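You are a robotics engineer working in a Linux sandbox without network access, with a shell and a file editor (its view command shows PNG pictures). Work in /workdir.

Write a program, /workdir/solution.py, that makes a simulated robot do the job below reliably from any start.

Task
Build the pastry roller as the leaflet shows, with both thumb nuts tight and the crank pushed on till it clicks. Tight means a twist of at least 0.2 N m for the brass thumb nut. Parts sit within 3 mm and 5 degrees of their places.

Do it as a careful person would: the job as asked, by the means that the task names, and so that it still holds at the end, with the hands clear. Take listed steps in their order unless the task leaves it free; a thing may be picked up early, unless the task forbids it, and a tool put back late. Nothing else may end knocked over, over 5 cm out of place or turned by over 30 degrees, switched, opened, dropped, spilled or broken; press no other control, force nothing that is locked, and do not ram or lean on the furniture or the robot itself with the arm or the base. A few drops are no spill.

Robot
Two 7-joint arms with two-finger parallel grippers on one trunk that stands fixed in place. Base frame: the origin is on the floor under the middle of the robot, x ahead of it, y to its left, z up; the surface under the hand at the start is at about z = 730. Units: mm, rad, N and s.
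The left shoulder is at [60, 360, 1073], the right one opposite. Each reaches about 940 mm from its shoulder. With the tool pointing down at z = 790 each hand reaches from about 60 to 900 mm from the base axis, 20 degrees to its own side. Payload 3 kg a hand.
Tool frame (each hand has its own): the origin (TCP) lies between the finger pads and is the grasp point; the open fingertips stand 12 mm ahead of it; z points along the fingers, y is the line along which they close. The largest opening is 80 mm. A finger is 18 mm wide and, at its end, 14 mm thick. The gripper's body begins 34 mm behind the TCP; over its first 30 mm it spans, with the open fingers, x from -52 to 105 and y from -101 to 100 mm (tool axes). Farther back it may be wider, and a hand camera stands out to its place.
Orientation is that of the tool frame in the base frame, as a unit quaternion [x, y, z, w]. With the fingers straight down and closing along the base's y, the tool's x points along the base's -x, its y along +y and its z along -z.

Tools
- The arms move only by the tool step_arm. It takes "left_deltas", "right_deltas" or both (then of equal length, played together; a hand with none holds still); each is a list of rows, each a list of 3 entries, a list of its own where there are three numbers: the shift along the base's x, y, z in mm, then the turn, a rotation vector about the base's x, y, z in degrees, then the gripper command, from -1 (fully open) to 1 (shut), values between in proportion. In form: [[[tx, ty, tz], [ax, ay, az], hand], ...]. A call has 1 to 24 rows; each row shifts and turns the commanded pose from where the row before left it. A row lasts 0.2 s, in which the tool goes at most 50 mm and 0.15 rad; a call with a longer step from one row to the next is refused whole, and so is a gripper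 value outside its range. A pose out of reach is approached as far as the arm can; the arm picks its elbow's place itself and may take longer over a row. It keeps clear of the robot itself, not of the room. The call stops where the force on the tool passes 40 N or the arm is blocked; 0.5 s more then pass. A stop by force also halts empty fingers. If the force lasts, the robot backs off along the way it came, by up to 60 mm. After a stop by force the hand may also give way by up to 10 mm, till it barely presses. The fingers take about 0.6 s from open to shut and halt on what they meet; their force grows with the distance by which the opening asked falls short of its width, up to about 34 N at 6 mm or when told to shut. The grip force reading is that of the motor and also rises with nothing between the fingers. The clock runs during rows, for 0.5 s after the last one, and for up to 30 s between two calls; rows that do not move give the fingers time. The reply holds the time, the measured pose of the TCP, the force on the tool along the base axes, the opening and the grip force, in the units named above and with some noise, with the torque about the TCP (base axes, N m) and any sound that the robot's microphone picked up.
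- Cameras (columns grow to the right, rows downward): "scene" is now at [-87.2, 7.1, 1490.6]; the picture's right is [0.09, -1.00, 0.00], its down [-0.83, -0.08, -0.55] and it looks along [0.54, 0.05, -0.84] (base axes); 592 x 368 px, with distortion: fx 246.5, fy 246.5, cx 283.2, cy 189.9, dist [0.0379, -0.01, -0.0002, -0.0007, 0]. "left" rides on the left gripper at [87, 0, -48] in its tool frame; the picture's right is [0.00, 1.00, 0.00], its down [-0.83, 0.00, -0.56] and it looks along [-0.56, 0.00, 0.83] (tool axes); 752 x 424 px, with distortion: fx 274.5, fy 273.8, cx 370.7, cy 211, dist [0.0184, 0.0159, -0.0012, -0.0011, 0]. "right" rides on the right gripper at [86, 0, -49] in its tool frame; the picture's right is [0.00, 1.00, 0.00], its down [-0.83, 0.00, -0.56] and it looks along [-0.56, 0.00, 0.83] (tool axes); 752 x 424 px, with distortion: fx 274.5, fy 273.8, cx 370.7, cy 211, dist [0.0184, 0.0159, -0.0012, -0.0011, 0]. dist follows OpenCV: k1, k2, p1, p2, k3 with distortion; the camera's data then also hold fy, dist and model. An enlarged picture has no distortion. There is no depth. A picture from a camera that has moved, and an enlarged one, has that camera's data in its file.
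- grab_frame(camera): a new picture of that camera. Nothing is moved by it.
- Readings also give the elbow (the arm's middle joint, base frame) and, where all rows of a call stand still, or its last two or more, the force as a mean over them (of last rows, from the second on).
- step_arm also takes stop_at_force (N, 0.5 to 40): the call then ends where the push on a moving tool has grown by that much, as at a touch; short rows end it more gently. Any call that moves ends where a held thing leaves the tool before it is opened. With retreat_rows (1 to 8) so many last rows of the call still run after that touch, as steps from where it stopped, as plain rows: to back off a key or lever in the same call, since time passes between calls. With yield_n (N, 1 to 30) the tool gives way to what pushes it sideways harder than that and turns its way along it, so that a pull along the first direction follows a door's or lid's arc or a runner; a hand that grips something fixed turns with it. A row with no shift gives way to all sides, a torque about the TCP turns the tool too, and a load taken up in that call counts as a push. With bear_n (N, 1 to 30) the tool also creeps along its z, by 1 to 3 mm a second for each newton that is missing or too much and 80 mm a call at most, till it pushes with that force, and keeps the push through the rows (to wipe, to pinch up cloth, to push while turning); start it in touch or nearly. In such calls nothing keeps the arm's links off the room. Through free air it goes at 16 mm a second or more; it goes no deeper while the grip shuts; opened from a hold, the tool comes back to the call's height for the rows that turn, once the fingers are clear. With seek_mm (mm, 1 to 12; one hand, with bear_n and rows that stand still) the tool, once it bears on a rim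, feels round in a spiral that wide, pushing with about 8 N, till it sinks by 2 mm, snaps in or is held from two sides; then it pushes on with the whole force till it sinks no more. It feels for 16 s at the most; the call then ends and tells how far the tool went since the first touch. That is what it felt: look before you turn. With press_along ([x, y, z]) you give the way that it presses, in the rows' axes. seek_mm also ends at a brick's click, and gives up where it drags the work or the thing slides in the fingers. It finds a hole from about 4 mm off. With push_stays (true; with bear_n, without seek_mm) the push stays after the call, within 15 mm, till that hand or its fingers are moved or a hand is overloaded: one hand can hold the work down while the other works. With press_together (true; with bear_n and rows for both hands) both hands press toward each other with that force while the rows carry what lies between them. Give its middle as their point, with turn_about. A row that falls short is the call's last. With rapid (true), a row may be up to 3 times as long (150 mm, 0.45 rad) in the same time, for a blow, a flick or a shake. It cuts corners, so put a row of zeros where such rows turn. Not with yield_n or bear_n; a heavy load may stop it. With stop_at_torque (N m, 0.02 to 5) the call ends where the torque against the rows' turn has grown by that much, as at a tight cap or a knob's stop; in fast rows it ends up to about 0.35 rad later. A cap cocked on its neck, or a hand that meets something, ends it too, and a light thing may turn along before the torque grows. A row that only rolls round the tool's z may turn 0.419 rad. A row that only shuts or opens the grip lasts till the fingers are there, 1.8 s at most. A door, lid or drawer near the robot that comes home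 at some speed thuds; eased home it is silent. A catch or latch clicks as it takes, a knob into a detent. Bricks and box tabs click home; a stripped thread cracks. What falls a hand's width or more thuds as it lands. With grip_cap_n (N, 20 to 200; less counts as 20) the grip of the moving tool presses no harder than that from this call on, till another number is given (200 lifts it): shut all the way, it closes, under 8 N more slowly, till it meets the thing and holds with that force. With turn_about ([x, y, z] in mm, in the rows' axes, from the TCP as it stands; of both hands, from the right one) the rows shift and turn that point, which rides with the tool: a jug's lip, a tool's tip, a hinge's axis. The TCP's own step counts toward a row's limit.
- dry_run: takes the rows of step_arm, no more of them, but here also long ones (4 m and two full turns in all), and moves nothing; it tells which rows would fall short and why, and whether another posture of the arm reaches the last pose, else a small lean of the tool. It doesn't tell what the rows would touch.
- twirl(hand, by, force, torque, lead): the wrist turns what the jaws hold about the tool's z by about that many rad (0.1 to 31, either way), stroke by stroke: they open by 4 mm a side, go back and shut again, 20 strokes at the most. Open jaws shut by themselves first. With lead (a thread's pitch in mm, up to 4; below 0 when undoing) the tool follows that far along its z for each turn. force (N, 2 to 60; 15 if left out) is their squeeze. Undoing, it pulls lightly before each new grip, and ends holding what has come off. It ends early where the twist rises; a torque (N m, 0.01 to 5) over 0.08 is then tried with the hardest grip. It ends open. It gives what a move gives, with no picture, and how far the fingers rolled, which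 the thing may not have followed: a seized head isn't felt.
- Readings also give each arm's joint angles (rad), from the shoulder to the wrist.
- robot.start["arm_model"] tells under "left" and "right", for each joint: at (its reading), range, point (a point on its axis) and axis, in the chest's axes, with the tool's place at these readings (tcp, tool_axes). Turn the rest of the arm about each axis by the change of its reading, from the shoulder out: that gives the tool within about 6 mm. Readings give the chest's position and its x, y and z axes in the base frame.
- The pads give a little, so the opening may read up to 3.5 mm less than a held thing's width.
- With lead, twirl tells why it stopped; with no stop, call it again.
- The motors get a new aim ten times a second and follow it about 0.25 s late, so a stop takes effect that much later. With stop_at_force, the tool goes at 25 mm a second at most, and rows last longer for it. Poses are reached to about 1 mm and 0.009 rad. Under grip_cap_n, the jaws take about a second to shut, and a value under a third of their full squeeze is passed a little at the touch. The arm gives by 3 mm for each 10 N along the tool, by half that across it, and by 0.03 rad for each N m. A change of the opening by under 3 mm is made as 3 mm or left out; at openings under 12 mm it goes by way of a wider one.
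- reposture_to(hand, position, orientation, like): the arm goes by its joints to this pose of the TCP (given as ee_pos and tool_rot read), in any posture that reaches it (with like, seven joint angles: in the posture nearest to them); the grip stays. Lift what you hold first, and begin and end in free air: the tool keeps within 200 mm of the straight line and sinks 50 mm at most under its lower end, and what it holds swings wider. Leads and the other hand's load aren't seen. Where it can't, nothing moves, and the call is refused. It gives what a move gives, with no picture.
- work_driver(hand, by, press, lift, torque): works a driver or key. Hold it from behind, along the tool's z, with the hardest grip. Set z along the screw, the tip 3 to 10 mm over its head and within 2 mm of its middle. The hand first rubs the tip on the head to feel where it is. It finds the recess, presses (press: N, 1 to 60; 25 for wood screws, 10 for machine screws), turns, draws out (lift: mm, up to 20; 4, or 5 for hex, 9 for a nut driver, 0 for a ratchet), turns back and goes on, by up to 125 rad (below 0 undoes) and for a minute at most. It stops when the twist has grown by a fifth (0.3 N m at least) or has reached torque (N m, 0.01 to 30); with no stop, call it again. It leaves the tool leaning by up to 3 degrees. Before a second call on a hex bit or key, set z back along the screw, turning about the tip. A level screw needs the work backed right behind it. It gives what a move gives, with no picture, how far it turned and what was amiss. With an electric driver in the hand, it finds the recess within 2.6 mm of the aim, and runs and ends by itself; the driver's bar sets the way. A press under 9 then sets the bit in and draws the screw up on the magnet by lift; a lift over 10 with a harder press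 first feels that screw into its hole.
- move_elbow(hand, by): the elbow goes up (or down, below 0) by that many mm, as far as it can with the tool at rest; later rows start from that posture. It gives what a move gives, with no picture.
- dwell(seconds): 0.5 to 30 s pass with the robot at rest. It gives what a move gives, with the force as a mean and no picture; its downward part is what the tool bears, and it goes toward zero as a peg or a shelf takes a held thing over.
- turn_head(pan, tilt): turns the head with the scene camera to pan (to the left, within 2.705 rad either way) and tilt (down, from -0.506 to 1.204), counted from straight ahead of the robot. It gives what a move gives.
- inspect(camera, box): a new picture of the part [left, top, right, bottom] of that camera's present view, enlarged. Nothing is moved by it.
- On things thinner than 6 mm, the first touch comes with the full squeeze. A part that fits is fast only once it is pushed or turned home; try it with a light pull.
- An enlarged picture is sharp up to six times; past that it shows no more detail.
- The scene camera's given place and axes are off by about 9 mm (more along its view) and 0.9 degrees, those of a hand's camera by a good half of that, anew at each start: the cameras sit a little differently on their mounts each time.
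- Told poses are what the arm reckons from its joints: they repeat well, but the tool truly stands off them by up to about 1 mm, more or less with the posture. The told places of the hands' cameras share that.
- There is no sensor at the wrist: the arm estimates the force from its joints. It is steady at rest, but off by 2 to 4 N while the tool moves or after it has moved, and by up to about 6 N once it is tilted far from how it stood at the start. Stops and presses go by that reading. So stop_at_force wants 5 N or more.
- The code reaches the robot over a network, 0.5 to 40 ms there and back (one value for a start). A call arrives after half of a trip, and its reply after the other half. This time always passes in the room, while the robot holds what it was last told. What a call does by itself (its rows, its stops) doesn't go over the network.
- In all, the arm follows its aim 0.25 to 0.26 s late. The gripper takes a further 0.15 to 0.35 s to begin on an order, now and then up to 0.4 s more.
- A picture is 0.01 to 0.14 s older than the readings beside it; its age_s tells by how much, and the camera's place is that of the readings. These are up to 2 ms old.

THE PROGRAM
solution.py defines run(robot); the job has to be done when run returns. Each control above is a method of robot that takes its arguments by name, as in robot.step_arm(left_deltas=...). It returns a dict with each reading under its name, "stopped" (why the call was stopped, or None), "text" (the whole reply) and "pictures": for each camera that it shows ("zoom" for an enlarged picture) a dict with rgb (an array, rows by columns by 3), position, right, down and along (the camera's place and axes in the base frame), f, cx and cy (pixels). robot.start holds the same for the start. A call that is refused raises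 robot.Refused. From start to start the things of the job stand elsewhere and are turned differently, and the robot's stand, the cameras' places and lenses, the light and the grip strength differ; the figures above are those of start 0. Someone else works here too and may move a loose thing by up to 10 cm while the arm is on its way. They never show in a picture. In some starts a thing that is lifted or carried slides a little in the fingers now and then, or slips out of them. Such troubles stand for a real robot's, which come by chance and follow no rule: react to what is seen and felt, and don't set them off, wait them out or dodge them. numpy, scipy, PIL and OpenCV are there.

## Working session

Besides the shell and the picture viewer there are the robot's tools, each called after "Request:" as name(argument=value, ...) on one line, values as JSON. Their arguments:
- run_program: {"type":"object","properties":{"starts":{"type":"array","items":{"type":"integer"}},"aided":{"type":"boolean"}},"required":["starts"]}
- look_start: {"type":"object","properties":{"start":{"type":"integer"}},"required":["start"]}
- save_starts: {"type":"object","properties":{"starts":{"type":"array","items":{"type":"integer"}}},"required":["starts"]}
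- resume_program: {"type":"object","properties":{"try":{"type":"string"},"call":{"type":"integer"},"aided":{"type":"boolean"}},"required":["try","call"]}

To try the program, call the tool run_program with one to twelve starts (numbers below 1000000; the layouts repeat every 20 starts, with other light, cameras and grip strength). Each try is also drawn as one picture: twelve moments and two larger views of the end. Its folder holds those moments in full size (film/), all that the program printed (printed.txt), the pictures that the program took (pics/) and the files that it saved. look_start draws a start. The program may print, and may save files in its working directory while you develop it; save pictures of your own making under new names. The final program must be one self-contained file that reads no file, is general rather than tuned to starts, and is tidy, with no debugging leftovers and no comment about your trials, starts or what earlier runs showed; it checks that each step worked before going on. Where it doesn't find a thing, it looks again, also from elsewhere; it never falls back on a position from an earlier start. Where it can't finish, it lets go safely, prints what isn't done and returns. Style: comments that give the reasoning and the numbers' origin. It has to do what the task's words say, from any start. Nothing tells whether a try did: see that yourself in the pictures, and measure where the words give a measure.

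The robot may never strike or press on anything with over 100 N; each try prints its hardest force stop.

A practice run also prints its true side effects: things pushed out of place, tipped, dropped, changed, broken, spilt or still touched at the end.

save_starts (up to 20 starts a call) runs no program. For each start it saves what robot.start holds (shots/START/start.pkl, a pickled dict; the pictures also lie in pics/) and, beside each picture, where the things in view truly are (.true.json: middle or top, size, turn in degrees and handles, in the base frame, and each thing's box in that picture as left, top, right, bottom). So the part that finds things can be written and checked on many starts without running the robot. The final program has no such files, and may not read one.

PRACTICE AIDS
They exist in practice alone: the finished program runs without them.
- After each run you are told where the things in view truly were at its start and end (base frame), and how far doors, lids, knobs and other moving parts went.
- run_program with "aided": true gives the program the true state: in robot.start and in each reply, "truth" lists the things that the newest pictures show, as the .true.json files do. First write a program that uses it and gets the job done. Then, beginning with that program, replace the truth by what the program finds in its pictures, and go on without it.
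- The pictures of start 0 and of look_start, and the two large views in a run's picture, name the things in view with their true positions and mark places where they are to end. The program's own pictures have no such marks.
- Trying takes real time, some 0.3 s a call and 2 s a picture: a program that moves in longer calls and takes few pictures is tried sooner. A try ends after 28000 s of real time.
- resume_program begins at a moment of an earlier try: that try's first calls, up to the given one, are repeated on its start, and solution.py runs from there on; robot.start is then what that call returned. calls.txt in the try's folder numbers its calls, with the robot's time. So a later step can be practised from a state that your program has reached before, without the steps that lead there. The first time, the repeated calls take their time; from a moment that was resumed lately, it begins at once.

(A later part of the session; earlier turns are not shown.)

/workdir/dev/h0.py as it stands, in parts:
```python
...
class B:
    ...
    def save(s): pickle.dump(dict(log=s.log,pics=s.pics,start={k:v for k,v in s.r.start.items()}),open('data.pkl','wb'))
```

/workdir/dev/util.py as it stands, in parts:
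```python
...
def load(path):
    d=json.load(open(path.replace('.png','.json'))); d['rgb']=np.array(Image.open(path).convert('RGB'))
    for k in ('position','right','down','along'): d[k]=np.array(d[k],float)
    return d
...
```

```bash
cd /workdir; ls runs/005_start0; cat > dev/ikfit.py <<'EOF'
import pickle, numpy as np
from scipy.spatial.transform import Rotation as Rot
D=pickle.load(open('runs/005_start0/data.pkl','rb'))
st=D['start']; np.set_printoptions(precision=2,suppress=True,linewidth=200)
class Arm:
    def __init__(s,m):
        s.at=np.array(m['at']); s.pt=np.array(m['point'])+[0,0,1073]; s.ax=np.array(m['axis']); s.ax/=np.linalg.norm(s.ax,axis=1)[:,None]
        s.tcp=np.array(m['tcp'])+[0,0,1073]; s.R=Rot.from_matrix(np.array(m['tool_axes']).T).as_matrix(); s.rng=np.array(m['range'])
    def fk(s,q):
        R=np.eye(3);t=np.zeros(3);P=[];A=[]
        for i in range(7):
            p=R@s.pt[i]+t;a=R@s.ax[i];P.append(p);A.append(a)
            Q=Rot.from_rotvec(a*(q[i]-s.at[i])).as_matrix(); R=Q@R; t=Q@(t-p)+p
        return R@s.tcp+t,R@s.R,np.array(P),np.array(A)
    def track(s,q,p,R,n=30):
        p0,R0,_,_=s.fk(q); rv=Rot.from_matrix(R@R0.T).as_rotvec(); q=np.array(q,float)
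        for k in list(range(1,n+1))+[n]*2:
            pt=p0+(p-p0)*k/n; Rt=Rot.from_rotvec(rv*k/n).as_matrix()@R0
            pc,Rc,P,A=s.fk(q); J=np.vstack([np.cross(A,pc-P).T/1000,A.T])
            q+=np.linalg.pinv(J)@np.r_[(pt-pc)/1000,Rot.from_matrix(Rt@Rc.T).as_rotvec()]
        return q
A={h:Arm(st['arm_model'][h]) for h in ('left','right')}
if __name__=='__main__':
  for l in D['log']:
    a=A[l['h']]; p,R,P,_=a.fk(l['q1']); q=a.track(l['q0'],l['p1'],l['R1'])
    print(l['h'][0],l['n'],l['p1'].round(),'fk',(p-l['p1']).round(1),np.array(l['q1']),'dq1,3',(np.array(l['q1'])-q)[[0,2]],'el',np.array(l['el']).round())
EOF
python3 dev/ikfit.py
```

```text
calls.txt
data.pkl
film
film.png
pics
printed.txt
solution.py
l 8 [ 399.  400. 1050.] fk [0.4 0.2 0. ] [ 0.08 -0.64 -0.2   2.72 -0.13  1.05 -0.01] dq1,3 [-0.01  0.01] el [ -64.  386. 1374.]
r 4 [ 450. -100. 1020.] fk [ 0.1 -0.1  0.2] [ 0.31 -0.18  0.27  2.41  0.06  0.91  0.55] dq1,3 [-0.  0.] el [  74. -332. 1398.]
r 5 [ 343.   56. 1000.] fk [0.8 0.2 0.5] [ 0.47 -0.05  0.5   2.31  0.03  0.87  0.95] dq1,3 [-0.  0.] el [  93. -299. 1392.]
r 4 [ 452.   57. 1045.] fk [-0.2  0.4 -0.5] [0.36 0.36 0.4  1.67 0.22 1.53 0.7 ] dq1,3 [ 0. -0.] el [ 221. -266. 1341.]
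r 7 [ 396.   93. 1009.] fk [-0.5 -0.1 -0.9] [0.52 0.11 0.38 2.12 0.16 0.89 1.67] dq1,3 [ 0. -0.] el [ 141. -279. 1379.]
r 7 [294.  56. 972.] fk [0.5 0.1 0.3] [ 0.61 -0.12  0.49  2.51 -0.3   0.64  1.34] dq1,3 [-0.  0.] el [  66. -308. 1395.]
r 9 [ 402.   18. 1012.] fk [0.5 0.3 0.4] [ 0.56  0.05  0.28  2.14 -0.05  1.13 -0.17] dq1,3 [-0.01  0.01] el [ 127. -290. 1385.]
r 6 [425. -88. 959.] fk [-0.1 -0.   0. ] [ 0.56 -0.16  0.04  2.62  0.59  0.55 -1.47] dq1,3 [-0.01  0.01] el [  85. -340. 1398.]
r 6 [ 425.   62. 1046.] fk [ 0.5  0.1 -0.6] [ 0.67  0.28  0.31  1.74 -0.33  1.51 -0.49] dq1,3 [-0.01  0.01] el [ 172. -239. 1355.]
r 8 [ 458.   39. 1042.] fk [-0.  -0.2 -0.3] [ 0.51  0.06  0.34  2.1  -0.34  0.97 -1.58] dq1,3 [-0.01  0.01] el [ 130. -289. 1384.]
r 8 [426. -24. 999.] fk [-0.2  0.   0.2] [ 0.45 -0.07  0.29  2.34  0.02  0.86 -0.84] dq1,3 [-0.  0.] el [ 102. -313. 1393.]
r 6 [ 425. -136.  928.] fk [-0.2  0.2  0.1] [ 0.48 -0.11 -0.11  2.69  1.32  0.73 -2.3 ] dq1,3 [ 0. -0.] el [ 105. -346. 1396.]
r 14 [446. -14. 959.] fk [0.3 0.1 0.3] [0.5  0.2  0.17 2.08 0.19 1.15 0.56] dq1,3 [-0.01  0.01] el [ 179. -279. 1366.]
r 5 [ 421. -200. 1000.] fk [ 0.3 -0.5  0.5] [ 0.43 -0.37 -0.01  2.66 -0.    0.85  0.07] dq1,3 [ 0.04 -0.04] el [  27. -376. 1397.]
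r 6 [ 417. -409.  894.] fk [ 0.5 -0.3  0.3] [ 0.16 -0.21 -0.34  2.84 -0.13  0.51 -0.34] dq1,3 [-0.01  0.01] el [  74. -385. 1398.]
r 6 [ 440. -436.  894.] fk [0.6 0.5 0.4] [ 0.24 -0.15 -0.46  2.77 -0.15  0.5  -1.13] dq1,3 [-0.01  0.01] el [  95. -389. 1396.]
r 7 [ 451. -441.  889.] fk [ 0.4 -0.3 -0. ] [ 0.29 -0.09 -0.52  2.73 -0.03  0.49 -1.44] dq1,3 [ 0. -0.] el [ 112. -387. 1394.]
r 6 [ 459. -376.  901.] fk [-0.4  0.5 -0.8] [ 0.29 -0.12 -0.26  2.73 -0.87  0.59 -1.1 ] dq1,3 [-0.01  0.01] el [ 105. -369. 1396.]
r 12 [ 420. -200. 1000.] fk [0.3 0.5 0.7] [ 0.43 -0.37 -0.01  2.66 -0.01  0.85  0.08] dq1,3 [-0.02  0.02] el [  27. -377. 1397.]
r 4 [ 486. -112.  901.] fk [0.2 0.4 0.4] [ 0.45  0.12  0.07  2.42 -0.01  0.61  0.45] dq1,3 [-0.01  0.01] el [ 164. -303. 1377.]
r 6 [518. -94. 907.] fk [-0.2 -0.2 -0.8] [0.45 0.22 0.04 2.24 0.22 0.76 1.02] dq1,3 [-0.  0.] el [ 192. -292. 1364.]
r 13 [ 525. -126.  907.] fk [-0.   0.1  0.3] [ 0.34  0.23  0.15  2.21 -0.17  0.86 -0.44] dq1,3 [-0.01  0.01] el [ 198. -298. 1362.]
r 6 [ 421. -200. 1000.] fk [ 0.6 -0.1  0.3] [ 0.34 -0.37  0.08  2.66  0.04  0.85  0.04] dq1,3 [ 0.05 -0.05] el [  23. -367. 1397.]
r 4 [ 342. -111.  906.] fk [-0.4  0.  -0.1] [ 0.43 -0.07  0.21  2.6   0.28  0.92  0.45] dq1,3 [-0.  0.] el [ 105. -319. 1394.]
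r 12 [ 335. -195.  880.] fk [-0.1  0.4  0. ] [ 0.75 -0.3  -0.23  3.02  0.55  0.31 -1.56] dq1,3 [-0.    0.01] el [  61. -385. 1399.]
r 6 [ 302. -144.  899.] fk [ 0.1 -0.6  0. ] [ 0.41 -0.35  0.39  2.95  0.26  0.53 -0.23] dq1,3 [ 0.01 -0.01] el [  14. -346. 1396.]
r 5 [ 419. -199. 1000.] fk [-0.3  0.2 -0.3] [ 0.15 -0.39  0.27  2.66  0.13  0.86 -0.04] dq1,3 [ 0.01 -0.01] el [  12. -345. 1396.]
r 5 [ 364. -291.  903.] fk [0.4 0.2 0.1] [ 0.01 -0.1   0.17  2.63  0.12  1.12  0.09] dq1,3 [ 0. -0.] el [ 110. -346. 1395.]
r 13 [ 330. -195.  874.] fk [0.1 0.6 0.3] [-0.47 -0.45  1.28  2.84  0.27  0.7   2.07] dq1,3 [-0.3  0.4] el [  -7. -237. 1368.]
r 7 [ 315. -276.  906.] fk [-0.2 -0.1 -0.1] [-0.19 -0.59  0.57  3.03  0.65  0.82  0.56] dq1,3 [-0.16  0.2 ] el [ -47. -294. 1374.]
r 17 [ 330. -297.  908.] fk [-0.1 -0.3 -0.3] [ 0.39 -0.5  -0.08  3.04 -0.45  0.72 -0.9 ] dq1,3 [ 0.37 -0.48] el [ -10. -396. 1390.]
r 9 [ 421. -200. 1001.] fk [ 0.1 -0.   0.1] [ 0.36 -0.37  0.06  2.65  0.03  0.86  0.05] dq1,3 [-0.01  0.01] el [  24. -369. 1397.]
r 5 [ 400. -380. 1050.] fk [0.6 0.1 0.7] [ 0.08 -0.65 -0.14  2.73 -0.09  1.05  0.02] dq1,3 [-0.01  0.01] el [ -64. -382. 1374.]
l 6 [ 450.  200. 1020.] fk [ 0.2  0.2 -0. ] [ 0.29 -0.32  0.1   2.55  0.04  0.91  0.36] dq1,3 [-0.01  0.01] el [  38.  357. 1399.]
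l 5 [ 342.   58. 1000.] fk [0.6 0.1 0.3] [ 0.46 -0.33  0.36  2.6   0.15  0.86  0.71] dq1,3 [-0.01  0.  ] el [  22.  346. 1397.]
l 4 [ 452.   57. 1044.] fk [-0.2 -0.1  0.8] [0.36 0.14 0.2  1.93 0.25 1.52 0.5 ] dq1,3 [ 0. -0.] el [ 171.  301. 1374.]
l 7 [ 396.   22. 1011.] fk [-0.5 -0.3 -0.6] [ 0.43 -0.14  0.31  2.4   0.28  0.89  1.43] dq1,3 [-0.  0.] el [  79.  324. 1397.]
l 7 [294.  57. 972.] fk [ 0.1 -0.2 -0. ] [ 0.56 -0.45  0.45  2.83 -0.05  0.57  1.02] dq1,3 [-0.  0.] el [ -18.  366. 1390.]
l 9 [ 402.   97. 1012.] fk [-0.1 -0.1 -0.2] [ 0.64 -0.18  0.04  2.41 -0.06  1.08 -0.34] dq1,3 [-0.01  0.01] el [  77.  343. 1399.]
l 6 [425. 203. 960.] fk [-0.4 -0.3 -0.1] [ 0.78 -0.35 -0.48  2.77  0.33  0.59 -1.51] dq1,3 [ 0.03 -0.04] el [  59.  414. 1395.]
l 6 [ 425.   51. 1046.] fk [-0.3  0.3 -0.5] [ 0.77  0.01  0.05  2.1  -0.3   1.38 -0.64] dq1,3 [-0.02  0.02] el [ 118.  298. 1388.]
l 8 [ 458.   76. 1042.] fk [ 0.1 -0.5  0.5] [ 0.74 -0.18 -0.05  2.38 -0.33  0.87 -1.73] dq1,3 [-0.02  0.02] el [  81.  347. 1399.]
l 8 [ 425.  139. 1000.] fk [ 0.4 -0.2  0.2] [ 0.62 -0.27 -0.08  2.56 -0.02  0.85 -1.01] dq1,3 [-0.01  0.01] el [  61.  368. 1399.]
l 9 [ 419.  200. 1020.] fk [-0.2 -0.4 -0.2] [ 0.42 -0.41  0.    2.63 -0.    0.92  0.07] dq1,3 [ 0.03 -0.03] el [  15.  380. 1396.]
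l 6 [239. 134. 925.] fk [-0.4 -0.  -0.2] [ 0.55 -0.61  0.46  3.03  0.4   0.72  0.1 ] dq1,3 [-0.18  0.24] el [ -62.  392. 1374.]
l 4 [275. 128. 934.] fk [-0.5  0.3 -0.3] [ 0.5  -0.41  0.37  2.84  0.14  0.87 -0.33] dq1,3 [ 0. -0.] el [  -5.  361. 1393.]
l 8 [305. 130. 933.] fk [-0.5 -0.1 -0.1] [ 0.6  -0.39  0.24  2.87 -0.12  0.71 -1.19] dq1,3 [ 0.01 -0.01] el [  10.  370. 1396.]
l 13 [ 420.  200. 1021.] fk [-0.1  0.1 -0.6] [ 0.2  -0.41  0.22  2.63  0.11  0.92 -0.01] dq1,3 [ 0.01 -0.01] el [   4.  353. 1395.]
l 5 [315. 284. 926.] fk [ 0.4 -0.3  0. ] [ 0.21 -0.38  0.2   2.84 -0.11  1.08 -0.34] dq1,3 [ 0. -0.] el [  15.  353. 1396.]
l 7 [303. 294. 927.] fk [-0.2  0.4 -0.3] [ 1.12 -0.86 -0.8   3.03 -0.98  1.22 -0.6 ] dq1,3 [ 0.76 -0.9 ] el [  25.  569. 1322.]
l 13 [347. 296. 922.] fk [-0.2 -0.1 -0.3] [ 1.19 -0.28 -1.05  2.63 -0.12  1.25  0.31] dq1,3 [-0.  0.] el [ 109.  430. 1388.]
l 5 [ 420.  199. 1020.] fk [-0.2  0.3 -0.1] [ 1.17 -0.54 -0.73  2.62 -0.43  0.99  0.4 ] dq1,3 [-0.  0.] el [  68.  482. 1376.]
l 4 [362. 302. 925.] fk [0.6 0.1 0.2] [ 0.82 -0.62 -0.79  2.96 -0.64  0.76  0.64] dq1,3 [-0.  0.] el [   9.  501. 1363.]
l 5 [466. 300. 929.] fk [ 0.1 -0.2  0.4] [ 1.21  0.34 -1.12  2.22  0.31  1.4  -0.15] dq1,3 [ 0.03 -0.03] el [ 179.  256. 1359.]
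l 7 [399. 322. 934.] fk [-0.3  0.1 -0.4] [ 1.13 -0.57 -1.03  2.74 -0.7   1.01 -0.1 ] dq1,3 [ 0.03 -0.03] el [  66.  513. 1362.]
l 4 [ 421.  199. 1019.] fk [-0.3  0.3 -0.1] [ 1.21 -0.55 -0.78  2.61 -0.45  1.    0.42] dq1,3 [-0.01  0.01] el [  73.  488. 1373.]
l 4 [451. 313. 925.] fk [0.4 0.1 0.1] [ 1.09 -0.36 -1.04  2.71 -0.5   0.68  0.48] dq1,3 [ 0.   -0.01] el [  90.  457. 1384.]
l 5 [555. 310. 930.] fk [ 0.2  0.1 -0.3] [ 0.94  0.62 -0.98  1.87  0.44  1.56 -0.27] dq1,3 [ 0.01 -0.01] el [ 246.  222. 1303.]
l 7 [490. 333. 932.] fk [-0.2  0.7  0.3] [ 1.35 -0.18 -1.26  2.5  -0.37  0.87 -0.41] dq1,3 [ 0.03 -0.03] el [ 130.  408. 1388.]
```

```bash
mkdir -p /workdir/src && cd /workdir && cat > src/10_geometry.py <<'EOF'
import itertools
import math

import cv2
import numpy as np
from scipy.spatial.transform import Rotation

# ---------------------------------------------------------------- frames

X, Y, Z = np.eye(3)


def unit(v):
    return v / np.linalg.norm(v, axis=-1, keepdims=True)


def spin(rotvec):
    return cv2.Rodrigues(np.asarray(rotvec, float))[0]


def turn(axis, degrees):
    return spin(np.asarray(axis) * math.radians(degrees))


def rotvec(R):
    return Rotation.from_matrix(R).as_rotvec()


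def angle(a, b):
    """Degrees between two directions."""
    return math.degrees(math.atan2(np.linalg.norm(np.cross(a, b)), np.dot(a, b)))


def frame(p=(0, 0, 0), R=np.eye(3)):
    T = np.eye(4)
    T[:3, :3], T[:3, 3] = R, p
    return T


def inverse(T):
    return frame(-T[:3, :3].T @ T[:3, 3], T[:3, :3].T)


def carry(T, points):
    return np.asarray(points, float) @ T[:3, :3].T + T[:3, 3]


def shifted(T, by):
    return frame(T[:3, 3] + by, T[:3, :3])


def heading(v):
    return math.degrees(math.atan2(v[1], v[0]))


def span(a, b, step):
    """Evenly spaced values from a to b, both ends included, at most a step apart."""
    return np.linspace(a, b, max(2, math.ceil(np.linalg.norm(np.subtract(b, a)) / step) + 1))


# ---------------------------------------------------------------- solids


class Box:
    def __init__(self, x, y, z):
        self.low, self.high = np.array([x, y, z], float).T

    def distance(self, p):
        d = np.abs(p - (self.low + self.high) / 2) - (self.high - self.low) / 2
        return np.linalg.norm(np.maximum(d, 0), axis=-1) + np.minimum(d.max(-1), 0)

    def hides(self, p, ray):
        """Whether the solid lies between each point p and p + ray."""
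        ray = np.where(np.abs(ray) < 1e-9, 1e-9, ray)
        a, b = (self.low + 0.1 - p) / ray, (self.high - 0.1 - p) / ray
        return np.maximum(np.minimum(a, b).max(1), 0) < np.minimum(np.maximum(a, b).min(1), 1)

    def corners(self):
        return np.array(list(itertools.product(*zip(self.low, self.high))))

    def edges(self, step):
        return [line(a, b, step) for a, b in itertools.combinations(self.corners(), 2) if np.count_nonzero(a - b) == 1]

    def skin(self, step):
        grid = np.array(list(itertools.product(*(span(a, b, step) for a, b in zip(self.low, self.high)))))
        return grid[self.distance(grid) > -1e-6]


class Cylinder:
    """Runs along coordinate axis number k, through the point at, from ends[0] to ends[1]."""

    def __init__(self, k, at, radius, ends):
        self.k, self.radius, self.ends = k, radius, sorted(ends)
        self.axis = np.eye(3)[k]
        self.at = np.array(at, float) * (1 - self.axis)

    def distance(self, p):
        d = np.stack([np.linalg.norm((p - self.at) * (1 - self.axis), axis=-1) - self.radius,
                      np.maximum(self.ends[0] - p[..., self.k], p[..., self.k] - self.ends[1])], -1)
        return np.linalg.norm(np.maximum(d, 0), axis=-1) + np.minimum(d.max(-1), 0)

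    def hides(self, p, ray):
        o, d = (p - self.at) * (1 - self.axis), ray * (1 - self.axis)
        a, b = (d * d).sum(1) + 1e-9, (o * d).sum(1)
        root = np.sqrt(np.maximum(b * b - a * ((o * o).sum(1) - (self.radius - 0.1) ** 2), 0))
        along = np.where(np.abs(ray[:, self.k]) < 1e-9, 1e-9, ray[:, self.k])
        s, t = (self.ends[0] + 0.1 - p[:, self.k]) / along, (self.ends[1] - 0.1 - p[:, self.k]) / along
        enter = np.maximum(np.maximum((-b - root) / a, np.minimum(s, t)), 0)
        return enter < np.minimum(np.minimum((root - b) / a, np.maximum(s, t)), 1)

    def rim(self, where, step, radius=None):
        return circle(self.at + where * self.axis, self.k, radius or self.radius, step)

    def edges(self, step):
        return [self.rim(end, step) for end in self.ends]

    def outline(self, eye, step):
        """The two lines along which the eye sees the round side end."""
        out = (eye - self.at) * (1 - self.axis)
        cos = self.radius / max(np.linalg.norm(out), self.radius + 1e-6)
        out = unit(out + 1e-9 * (1 - self.axis))
        feet = [self.at + self.radius * (cos * out + s * math.sqrt(1 - cos ** 2) * np.cross(self.axis, out)) for s in (-1, 1)]
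        return [line(f + self.ends[0] * self.axis, f + self.ends[1] * self.axis, step) for f in feet]

    def skin(self, step):
        return np.vstack([self.rim(where, step)[:, :3] for where in span(*self.ends, step)])


def line(a, b, step):
    """Rows of point and tangent along a straight edge."""
    a, b = np.array(a, float), np.array(b, float)
    n = max(1, round(np.linalg.norm(b - a) / step))
    return np.hstack([a + np.outer((np.arange(n) + 0.5) / n, b - a), np.tile(unit(b - a), (n, 1))])


def circle(centre, k, radius, step):
    u, v = np.eye(3)[(k + 1) % 3], np.eye(3)[(k + 2) % 3]
    t = np.linspace(0, 2 * np.pi, 4 * max(3, round(np.pi * radius / step / 2)), endpoint=False)[:, None]
    return np.hstack([centre + radius * (np.cos(t) * u + np.sin(t) * v), np.cos(t) * v - np.sin(t) * u])


class Shape:
    """Solids less cuts, with the edges that a camera sees of them; marks are further edges."""

    def __init__(self, solids, cuts=(), marks=(), step=2.0):
        self.solids, self.cuts, self.step = list(solids), list(cuts), step
        sharp = np.vstack([e for s in self.solids + self.cuts for e in s.edges(step)])
        self.sharp = np.vstack([sharp[np.abs(self.distance(sharp[:, :3])) < 0.05], *marks])
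        self.skin = np.vstack([s.skin(max(5.0, 1.5 * step)) for s in self.solids])
        self.radius = np.linalg.norm(self.skin, axis=1).max()

    def distance(self, p):
        d = np.min([s.distance(p) for s in self.solids], 0)
        return np.max([d] + [-c.distance(p) for c in self.cuts], 0)

    def hides(self, p, eye):
        return np.any([s.hides(p, eye - p) for s in self.solids], 0)

    def seen_from(self, eye):
        round_sides = [e for s in self.solids if isinstance(s, Cylinder) for e in s.outline(eye, self.step)]
        edges = np.vstack([self.sharp, *round_sides])
        return edges[~self.hides(edges[:, :3], eye)]

EOF
cat > src/30_fit.py <<'EOF'
# ---------------------------------------------------------------- pictures and edge fitting


class View:
    """One undistorted picture, with the camera's pose as told and the mount that corrects it."""

    def __init__(self, picture, mount, blockers=()):
        self.rgb = picture["rgb"].astype(np.float32)
        self.f, self.centre = picture["f"], np.array([picture["cx"], picture["cy"]])
        axes = np.column_stack([picture["right"], picture["down"], picture["along"]])
        self.told = frame(picture["position"], Rotation.from_matrix(axes).as_matrix())
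        self.mount, self.blockers, self.blurs = mount, list(blockers), {}
        self.size = np.array(self.rgb.shape[1::-1])

    @property
    def pose(self):
        return self.told @ self.mount

    def project(self, points):
        p = carry(inverse(self.pose), points)
        return self.centre + self.f * p[..., :2] / np.maximum(p[..., 2:], 1.0)

    def inside(self, uv, margin=2):
        return np.all((uv > margin) & (uv < self.size - 1 - margin), -1)

    def on_plane(self, uv, z):
        pose = self.pose
        uv = np.asarray(uv, float)
        ray = np.concatenate([(uv - self.centre) / self.f, np.ones_like(uv[..., :1])], -1) @ pose[:3, :3].T
        return pose[:3, 3] + ray * (z - pose[2, 3]) / np.minimum(ray[..., 2:], -1e-3)

    def scale(self, point):
        """Pixels per mm at a point."""
        return self.f / max(carry(inverse(self.pose), point)[2], 1.0)

    def blurred(self, sigma):
        """Square-root brightness, which evens out the grain and shows the edges of dark parts."""
        level = max(0, round(2 * math.log2(max(sigma, 0.1) / 0.8)))
        if level not in self.blurs:
            self.blurs[level] = cv2.GaussianBlur(np.sqrt(self.rgb + 8), (0, 0), 0.8 * 2 ** (level / 2))
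        return self.blurs[level], 0.8 * 2 ** (level / 2)

    def hidden(self, points, others=()):
        eye = self.pose[:3, 3]
        out = np.zeros(len(points), bool)
        for shape, T in self.blockers + list(others):
            back = inverse(T)
            out |= shape.hides(carry(back, points), carry(back, eye))
        return out

    def edges_of(self, shape, T, others=()):
        """The shape's visible edge points, their pixels and the edge's normals in the picture."""
        edges = shape.seen_from(carry(inverse(T), self.pose[:3, 3]))
        points = carry(T, edges[:, :3])
        uv = self.project(points)
        along = self.project(points + 0.1 * edges[:, 3:] @ T[:3, :3].T) - uv
        keep = self.inside(uv) & (np.linalg.norm(along, axis=1) > 0.02 * self.scale(T[:3, 3]))
        keep[keep] = ~self.hidden(points[keep], others)
        return points[keep], uv[keep], unit(along[keep])[:, ::-1] * [1, -1]


def sample(image, uv):
    uv = uv.astype(np.float32)
    return cv2.remap(image, uv[..., 0], uv[..., 1], cv2.INTER_LINEAR, borderMode=cv2.BORDER_REPLICATE)


class Match:
    """For each visible edge point of a shape, the picture's edge within reach mm of it."""

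    def __init__(self, view, shape, T, reach, others=()):
        points, uv, self.normal = view.edges_of(shape, T, others)
        self.view, self.local = view, carry(inverse(T), points)
        self.reach = max(reach * view.scale(T[:3, 3]), 2.0)
        self.found, self.weight, self.miss = uv, np.zeros(len(uv)), np.zeros(len(uv))
        if not len(uv):
            return
        image, sigma = view.blurred(self.reach / 6)
        offsets = np.linspace(-1.25, 1.25, 31) * self.reach
        across = uv[:, None] + offsets[None, :, None] * self.normal[:, None]
        along = 1.5 * sigma * self.normal[:, None, ::-1] * [1, -1]
        rows = [sample(image, across + k * along) for k in (-1, 0, 1)]
        # Slopes are scaled to the height of the step behind them; change along the edge counts against it.
        slope = np.linalg.norm(np.gradient(sum(rows) / 3, offsets, axis=1), axis=2) * 2.5 * sigma
        askew = np.linalg.norm(rows[2] - rows[0], axis=2) / 3 * 2.5
        slope = np.maximum(slope - 0.5 * askew, 0)
        peak = (slope[:, 1:-1] >= slope[:, :-2]) & (slope[:, 1:-1] > slope[:, 2:])
        strength = slope[:, 1:-1] ** 2 / (slope[:, 1:-1] ** 2 + 0.6 ** 2)
        merit = peak * strength * slope[:, 1:-1] ** 0.3 * np.exp(-(offsets[1:-1] / self.reach) ** 2)
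        i, k = np.arange(len(uv)), merit.argmax(1) + 1
        a, b, c = slope[i, k - 1], slope[i, k], slope[i, k + 1]
        self.miss = offsets[k] + (offsets[1] - offsets[0]) * np.clip((a - c) / (2 * (a - 2 * b + c) - 1e-9), -1, 1)
        self.found = uv + self.miss[:, None] * self.normal
        self.weight = (peak * strength)[i, k - 1]

    def support(self):
        """Per point, how well an edge of the picture lies right on it."""
        return self.weight * np.exp(-(2 * self.miss / self.reach) ** 2)

    def equations(self, T):
        """Weighted misses in mm, and their change with the thing's pose and with the camera's mount."""
        pose, f = self.view.pose, self.view.f
        points = carry(T, self.local)
        p = carry(inverse(pose), points)
        miss = ((self.found - self.view.centre - f * p[:, :2] / p[:, 2:]) * self.normal).sum(1)
        weight = np.sqrt(self.weight) / (1 + (3 * miss / self.reach) ** 2)
        g = np.column_stack([self.normal, -(self.normal * p[:, :2]).sum(1) / p[:, 2]]) * weight[:, None]
        world = g @ pose[:3, :3].T
        return (weight * miss * p[:, 2] / f, np.hstack([world, np.cross(points - T[:3, 3], world)]),
                -np.hstack([g, np.cross(p, g)]))


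def nudged(T, step):
    return frame(T[:3, 3] + step[:3], spin(step[3:6]) @ T[:3, :3])


def gap_between(T, other):
    return np.r_[other[:3, 3] - T[:3, 3], rotvec(other[:3, :3] @ T[:3, :3].T)]


def fit(shape, T, views, reaches, trust, others=(), axes=np.eye(3)):
    """Pull a pose onto the pictures' edges. trust is how far, in mm and degrees about the given
    axes, the first pose may be off. Returns the pose and the share of its edges that are there."""
    first = T
    # Neighbouring edge points err together, so each counts as if it were 1 mm off.
    hold = np.diag(1 / (np.array(trust) * np.repeat([1, np.pi / 180], 3))) @ np.kron(np.eye(2), axes.T)
    for reach in reaches:
        matches = [Match(view, shape, T, reach, others) for view in views]
        for _ in range(4):
            parts = [m.equations(T) for m in matches]
            J = np.vstack([p[1] for p in parts] + [hold])
            miss = np.concatenate([p[0] for p in parts] + [hold @ gap_between(T, first)])
            T = nudged(T, np.linalg.solve(J.T @ J, J.T @ miss))
    return T, support(shape, T, views, others)


def support(shape, T, views, others=(), reach=1.0):
    found = np.concatenate([Match(view, shape, T, reach, others).support() for view in views])
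    return found.sum() / (len(found) + 10)

EOF
cat > dev/measure.py <<'EOF'
import pickle,sys
exec(open('src/10_geometry.py').read()); exec(open('src/30_fit.py').read())
from PIL import Image
np.set_printoptions(precision=2,suppress=True,linewidth=200)
D=pickle.load(open('runs/005_start0/data.pkl','rb'))
def base(L=95,W=58,H=12,a=20,b=72,r=4,zl=137,zs=127,rt=2.8,ch=1.8,lw=50,lx=43):
    solids=[Box((-W,W),(-L,L),(0,H))]; marks=[]
    for sx in (-1,1):
        for sy in (-1,1):
            top=zl if sx*sy<0 else zs
            c=Cylinder(2,(sx*a,sy*b,0),r,(H,top-ch)); solids.append(c); marks.append(c.rim(top,0.7,rt))
    marks+=[line((-lx,-lw,H+.3),(-lx,lw,H+.3),2),line((-lx,-lw,H+.3),(-W,-lw,H+.3),2),line((-lx,lw,H+.3),(-W,lw,H+.3),2)]
    return Shape(solids,marks=marks)
def draw(view,items,up=1):
    im=cv2.resize(view.rgb.astype(np.uint8),None,fx=up,fy=up,interpolation=cv2.INTER_CUBIC)
    for s,T in items:
        _,uv,_=view.edges_of(s,T)
        for u,v in (uv+.5)*up-.5: cv2.circle(im,(int(u*16),int(v*16)),16,(0,0,255),-1,cv2.LINE_AA,4)
    return im
def calibrate(items,mount,reaches):
    # items: list of [shape,T,views]
    for reach in reaches:
        M=[[Match(v,s,T,reach) for v in vs] for s,T,vs in items]
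        for _ in range(4):
            n=len(items)*6+6; H=np.eye(n)*1e-3; g=np.zeros(n)
            for i,(it,ms) in enumerate(zip(items,M)):
                for m in ms:
                    r,A,Bm=m.equations(it[1]); J=np.zeros((len(r),n)); J[:,6*i:6*i+6]=A; J[:,-6:]=Bm
                    H+=J.T@J; g+=J.T@r
            d=np.linalg.solve(H,g)
            for i,it in enumerate(items): it[1]=nudged(it[1],d[6*i:6*i+6])
            mount[:]=mount@frame(d[-6:-3],spin(d[-3:]))
mounts={'left':np.eye(4),'right':np.eye(4)}
V={}
for p in D['pics']: V.setdefault((p['hand'],p['tag']),[]).append(View(p,mounts[p['hand']]))
if __name__=='__main__':
  for h in ('right','left'):
    it=[base(),frame((425.5,57,738)),V[h,'base']]
    calibrate([it],mounts[h],[12,12,8,8,5,3,2,2,1.5,1,1])
    print(h,it[1][:3,3],np.degrees(rotvec(it[1][:3,:3])),'mount',mounts[h][:3,3],np.degrees(rotvec(mounts[h][:3,:3])),[round(support(it[0],it[1],[v]),2) for v in it[2]])
    if h=='right':
        ims=[draw(v,[it[:2]]) for v in V[h,'base'][:2]+V[h,'base'][5:7]+V[h,'tips']]
        Image.fromarray(np.vstack([np.hstack(ims[i:i+2]) for i in (0,2,4)])).save('/tmp/a.png')
EOF
time python3 dev/measure.py
```

```text
right [424.55  56.24 740.42] [-0.34  0.25 -0.21] mount [0.11 2.   5.42] [-0.45  0.23 -0.24] [np.float64(0.45), np.float64(0.59), np.float64(0.49), np.float64(0.43), np.float64(0.51), np.float64(0.6), np.float64(0.66), np.float64(0.43), np.float64(0.65)]
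left [424.91  57.84 740.53] [-0.06 -0.17 -0.49] mount [ -0.4    2.88 -11.56] [-0.53 -0.24  0.85] [np.float64(0.52), np.float64(0.61), np.float64(0.52), np.float64(0.54), np.float64(0.54), np.float64(0.66), np.float64(0.64), np.float64(0.48), np.float64(0.68)]
real	0m3.627s
user	0m3.086s
sys	0m0.591s
```

View /tmp/a.png

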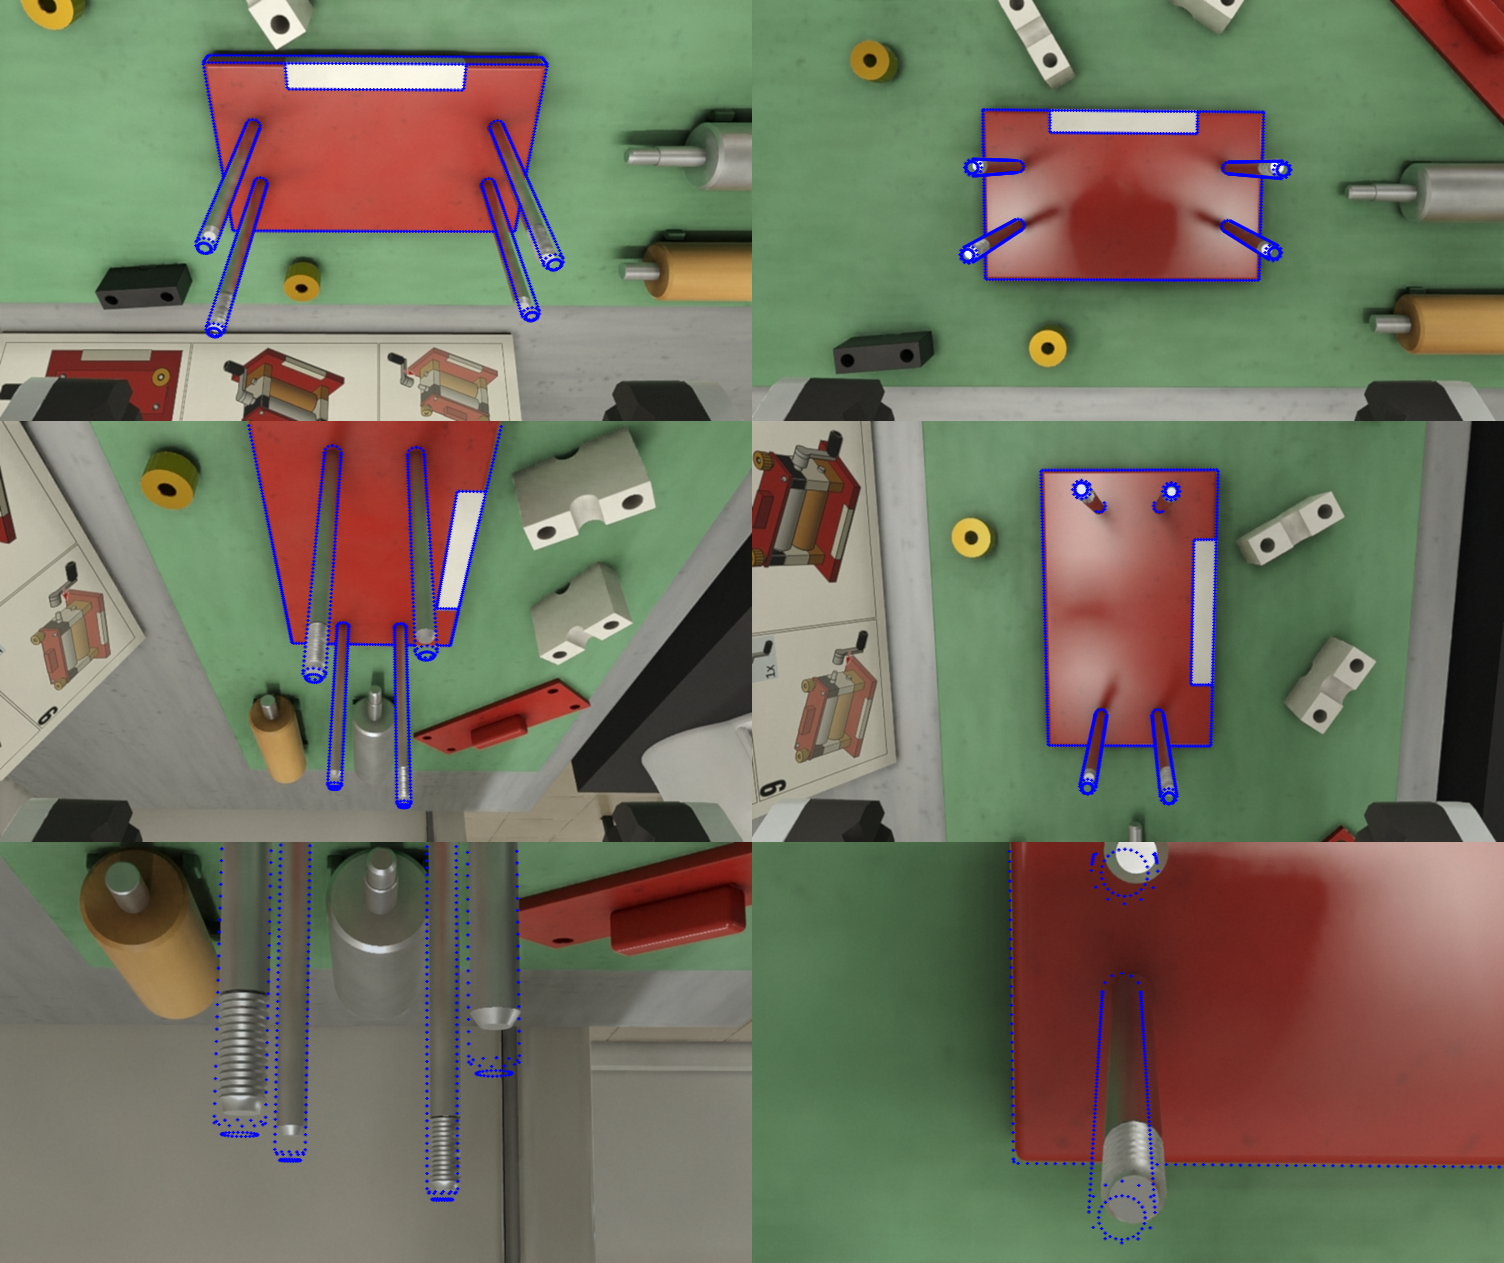

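```bash
cd /workdir && cat > dev/shapefit.py <<'EOF'
exec(open('dev/measure.py').read().split("if __name__")[0])
from scipy.spatial import cKDTree
def shapefit(make,par,free,views,T,reaches,loose=(1.0,0.2)):
    par=dict(par); Ts=[T.copy() for v in views]; T0=T.copy(); nv=len(views); nf=len(free)
    hold=np.diag(1/np.array([loose[0]]*3+[np.radians(loose[1])]*3))
    for reach in reaches:
        s=make(**par); sp=[make(**{**par,k:par[k]+0.02}) for k in free]
        n=6*nv+6+nf; H=np.eye(n)*1e-3; g=np.zeros(n); H[-nf:,-nf:]+=np.eye(nf)*0.5
        for i,v in enumerate(views):
            m=Match(v,s,Ts[i],reach)
            if not len(m.local): continue
            r,A,_=m.equations(Ts[i]); J=np.zeros((len(r),n)); J[:,6*i:6*i+6]=A
            eye=carry(inverse(Ts[i]),v.pose[:3,3])
            for j,s2 in enumerate(sp):
                e=s2.seen_from(eye); d,k=cKDTree(e[:,:3]).query(m.local); dp=e[k,:3]-m.local; dp-=e[k,3:]*(dp*e[k,3:]).sum(1)[:,None]
                dp[np.linalg.norm(dp,axis=1)>0.06]=0
                J[:,6*nv+6+j]=((dp@Ts[i][:3,:3].T)*A[:,:3]).sum(1)/0.02
            H+=J.T@J; g+=J.T@r
            J=np.zeros((6,n)); J[:,6*i:6*i+6]=hold; J[:,6*nv:6*nv+6]=-hold; r=hold@gap_between(Ts[i],T0); H+=J.T@J; g+=J.T@r
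        d=np.linalg.solve(H,g)
        Ts=[nudged(t,d[6*i:6*i+6]) for i,t in enumerate(Ts)]; T0=nudged(T0,d[6*nv:6*nv+6])
        for j,k in enumerate(free): par[k]+=d[6*nv+6+j]
    print({k:round(float(x),2) for k,x in par.items()}); s=make(**par)
    print(' pose',T0[:3,3],np.degrees(rotvec(T0[:3,:3])),'support',np.array([support(s,t,[v]) for t,v in zip(Ts,views)]))
    return par,Ts,T0
if __name__=='__main__':
    par=dict(L=95,W=58,H=14,a=20,b=71,r=4,zl=137,zs=123,rt=2.6,ch=1.8,lw=50,lx=43)
    for rep in range(2):
        Tb={}
        for h in ('right','left'):
            it=[base(**par),frame((425.5,57,738)),V[h,'base']]
            calibrate([it],mounts[h],[12,12,8,8,5,3,2,2,1.5,1,1] if rep==0 else [2,2,1,1,1]); Tb[h]=it[1]
            print(h,it[1][:3,3],np.degrees(rotvec(it[1][:3,:3])),'mount',mounts[h][:3,3],np.degrees(rotvec(mounts[h][:3,:3])),np.array([support(it[0],it[1],[v]) for v in it[2]]))
        vs=V['right','base']+V['left','base']+V['right','tips']*2
        par,Ts,T0=shapefit(base,par,['W','H','a','b','r','zl','zs','rt','ch','lw','lx'],vs,Tb['right'],[2,2,2,1.5,1.5,1,1,1,.7,.7,.7])
    for t in Ts: 
        g=gap_between(T0,t); print(g[:3],np.degrees(g[3:]))
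    pickle.dump(mounts,open('/tmp/mounts.pkl','wb'))
    ims=[draw(v,[(base(**par),t)]) for v,t in zip(vs[-2:],Ts[-2:])]
    Image.fromarray(np.hstack(ims)).save('/tmp/a.png')
EOF
time python3 dev/shapefit.py
```

```text
right [424.59  56.06 738.67] [-0.08  0.14 -0.05] mount [-0.11  3.43  4.27] [-0.24  0.28 -0.35] [0.7  0.73 0.65 0.64 0.66 0.67 0.75 0.55 0.76]
left [425.19  57.75 739.25] [-0.    0.13 -0.46] mount [  0.66   6.57 -11.8 ] [-0.06 -0.35  0.63] [0.71 0.73 0.61 0.69 0.67 0.69 0.74 0.56 0.75]
{'L': 95.0, 'W': 58.34, 'H': 11.14, 'a': 20.21, 'b': 70.62, 'r': 3.91, 'zl': 134.12, 'zs': 119.78, 'rt': 2.74, 'ch': 2.21, 'lw': 50.53, 'lx': 42.95}
 pose [424.59  56.62 741.79] [-0.06  0.17 -0.2 ] support [0.79 0.83 0.82 0.78 0.79 0.69 0.81 0.61 0.78 0.76 0.8  0.79 0.76 0.57 0.73 0.74 0.57 0.76 0.55 0.57 0.55 0.57]
right [424.52  56.11 741.25] [-0.07  0.17 -0.05] mount [0.2  3.74 4.77] [-0.19  0.23 -0.37] [0.77 0.82 0.78 0.72 0.78 0.69 0.78 0.57 0.76]
left [425.24  57.62 741.33] [-0.03  0.1  -0.38] mount [  0.35   6.47 -10.58] [-0.05 -0.3   0.58] [0.75 0.82 0.72 0.73 0.69 0.68 0.79 0.63 0.78]
{'L': 95.0, 'W': 58.41, 'H': 10.73, 'a': 20.19, 'b': 70.58, 'r': 3.91, 'zl': 133.7, 'zs': 119.41, 'rt': 2.75, 'ch': 2.34, 'lw': 50.54, 'lx': 42.9}
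 pose [424.68  56.65 741.74] [-0.08  0.18 -0.19] support [0.8  0.84 0.82 0.78 0.79 0.7  0.81 0.61 0.78 0.77 0.81 0.79 0.76 0.57 0.72 0.77 0.63 0.8  0.56 0.59 0.56 0.59]
[-0.03 -0.67 -0.16] [-0.02  0.03  0.08]
[-0.01 -0.45  0.68] [-0.03 -0.14  0.14]
[-0.46 -0.47  0.34] [0.08 0.05 0.22]
[-0.19 -0.3  -0.12] [-0.04  0.02  0.14]
[-0.38 -0.79  0.13] [-0.05  0.03  0.04]
[-0.24 -0.07 -0.15] [-0.    0.08  0.05]
[-0.3  -0.53 -0.  ] [ 0.04 -0.07  0.08]
[ 0.05 -0.6   0.11] [0.13 0.09 0.09]
[-0.15 -0.51  0.13] [-0.05 -0.03  0.19]
[0.63 0.9  0.11] [ 0.06 -0.02 -0.17]
[0.67 0.3  0.41] [-0.15 -0.13 -0.14]
[-0.01  0.59  0.51] [-0.08 -0.04 -0.31]
[0.61 0.98 0.16] [ 0.17  0.04 -0.17]
[ 0.77 -0.41 -1.36] [0.03 0.04 0.11]
[0.15 0.56 0.22] [ 0.02 -0.04 -0.14]
[ 0.47  0.09 -0.42] [-0.16  0.04 -0.06]
[0.25 1.   0.4 ] [ 0.09  0.15 -0.06]
[ 0.15  0.32 -0.37] [-0.05  0.02 -0.27]
[-0.36 -0.06 -0.27] [ 0.07 -0.04  0.07]
[-0.64  0.1  -0.05] [-0.05 -0.02  0.02]
[-0.36 -0.06 -0.27] [ 0.07 -0.04  0.07]
[-0.64  0.1  -0.05] [-0.05 -0.02  0.02]
real	0m16.256s
user	0m28.538s
sys	0m0.549s
```

View /tmp/a.png

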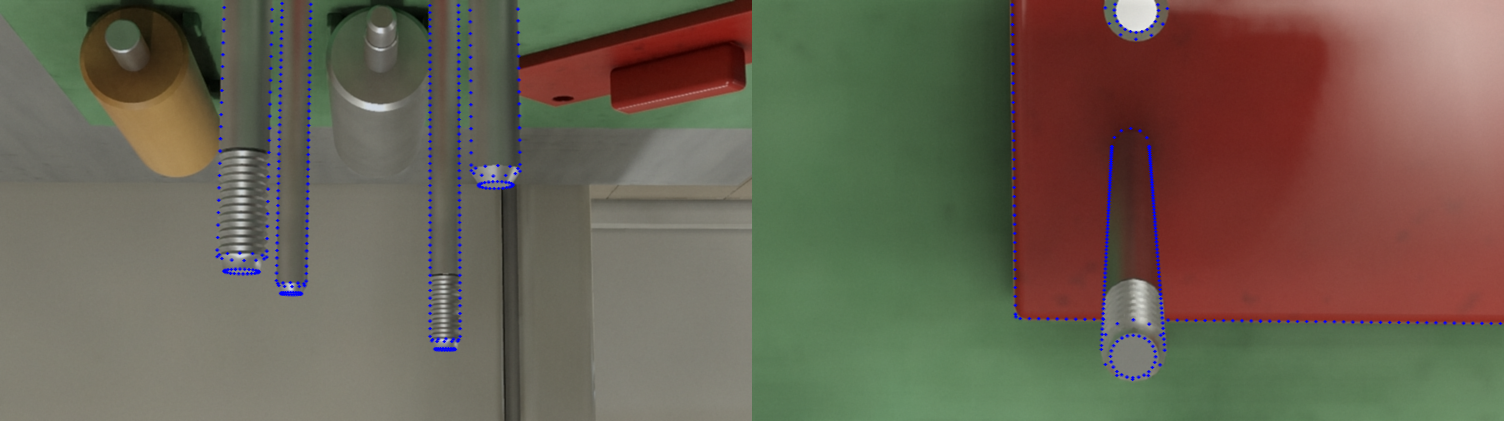

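```bash
cd /workdir && cat > dev/shapes2.py <<'EOF'
exec(open('dev/shapefit.py').read().split("if __name__")[0])
for h,m in pickle.load(open('/tmp/mounts.pkl','rb')).items(): mounts[h][:]=m
def block(w=9,l=29,h=14,a=20,r=4.5,nr=6.3,nz=0,top=1,bot=0):
    cuts=[Cylinder(2,(0,s*a,0),r,(-h,h)) for s in (-1,1)]; marks=[]
    for s,on in ((1,top),(-1,bot)):
        if on:
            cuts.append(Cylinder(0,(0,0,s*(h-nz)),nr,(-w,w))); marks+=[line((-w,y,s*h),(w,y,s*h),1) for y in (-nr,nr)]
    return Shape([Box((-w,w),(-l,l),(-h,h))],cuts,marks,1.0)
def nut(R=13,top=10,z1=-4,rc=8,r=4.7):
    a=Cylinder(2,(0,0,0),R,(z1,top)); b=Cylinder(2,(0,0,0),rc,(-10,z1))
    return Shape([a,b],marks=[a.rim(top,1,r),b.rim(-10,1,r)],step=1.0)
def plate(L=81,W=29,t=5,rl=25,rw=6,top=24,r=5):
    return Shape([Box((-W,W),(-L,L),(0,t)),Box((-rw,rw),(-rl,rl),(t,top))],[Cylinder(2,(sx*20,sy*70,0),r,(0,t)) for sx in (-1,1) for sy in (-1,1)],step=1.5)
def roller(R=20,l=59,r=6,e=82.5,e2=82.5,e3=None,r3=5,l2=60,R2=19):
    s=[Cylinder(1,(0,0,0),R,(-l,l)),Cylinder(1,(0,0,0),r,(l2,e)),Cylinder(1,(0,0,0),r,(-e2,-l2))]
    if e3: s.append(Cylinder(1,(0,0,0),r3,(-e3,-e2)))
    return Shape(s,marks=[],step=1.5)
def crank(R=11,hl=27,a0=19.5,a1=26.5,aw=7,al=58,hx=54,hr=10,h0=30,h1=63,r=5.2,rch=7.2):
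    hub=Cylinder(1,(0,0,0),R,(-hl,0))
    return Shape([hub,Box((8,al),(-a1,-a0),(-aw,aw)),Cylinder(1,(hx,0,0),hr,(-h1,-h0))],marks=[hub.rim(0,1,rch),hub.rim(-2,1,r)],step=1.0)
def Tz(p,yaw): return frame(p,turn(Z,yaw))
jobs=[('right','bronze',block,dict(w=9,l=29,h=14,a=20,r=4.5,nr=6.3,nz=0),['w','h','a','r','nr','nz'],Tz((464,-395,744),107)),
('right','black',block,dict(w=9,l=29,h=13,a=20,r=4.5,nr=6.3,nz=0,top=0,bot=1),['w','h','a','r','nr'],Tz((534,-108,751),-175)),
('left','white',block,dict(w=9,l=29,h=21,a=20,r=4.5,nr=6.3,nz=0,top=1,bot=1),['w','h','a','r','nr','nz'],Tz((290,104,759),147)),
('right','nut',nut,dict(R=13,top=10,z1=-4,rc=8,r=4.7),['R','z1','rc','r'],Tz((336,-110,748),0)),
('left','plate',plate,dict(L=81,W=29,t=5,rl=25,rw=6,top=24,r=5),['L','W','t','rl','rw','top','r'],Tz((303,296,738),-45)),
('left','wood',roller,dict(R=20,l=59,r=6,e=82.5,e2=82.5,l2=60),['R','l','r','e','e2'],Tz((511,312,758),0)),
('left','steel',roller,dict(R=20,l=59,r=6,e=82.5,e2=87,e3=103.5,r3=5,l2=60),['R','l','r','e','e2','e3','r3'],Tz((421,311.5,758),0)),
('right','crank',crank,dict(R=11,hl=27,a0=19.5,a1=26.5,aw=7,al=58,hx=54,hr=10,h0=30,h1=63,r=5.2,rch=7.2),['R','hl','a0','a1','aw','al','hx','hr','h0','h1','r','rch'],Tz((294.5,-258,749),0))]
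ims=[]
for h,name,make,par,free,T in jobs:
    vs=V[h,name]; T,s=fit(make(**par),T,vs,[4,3,2,1.5],(2,2,2,1,1,2)); print(name,T[:3,3],round(s,2))
    par,Ts,T0=shapefit(make,par,free,vs,T,[3,3,2,2,2,1.5,1.5,1,1,1,.7,.7,.7],(0.5,0.1))
    k={'bronze':0,'nut':1,'crank':1}.get(name,0)
    ims.append(draw(vs[k],[(make(**par),Ts[k])]))
Image.fromarray(np.vstack([np.hstack(ims[i:i+2]) for i in (0,2,4,6)])).save('/tmp/a.png')
EOF
time python3 dev/shapes2.py
```

```text
Traceback (most recent call last):
  File "/workdir/dev/shapes2.py", line 1, in <module>
    exec(open('dev/shapefit.py').read().split("if __name__")[0])
    ~~~~^^^^^^^^^^^^^^^^^^^^^^^^^^^^^^^^^^^^^^^^^^^^^^^^^^^^^^^^
  File "<string>", line 1
    exec(open('dev/measure.py').read().split("
                                             ^
SyntaxError: unterminated string literal (detected at line 1)

real	0m0.026s
user	0m0.026s
sys	0m0.000s
```

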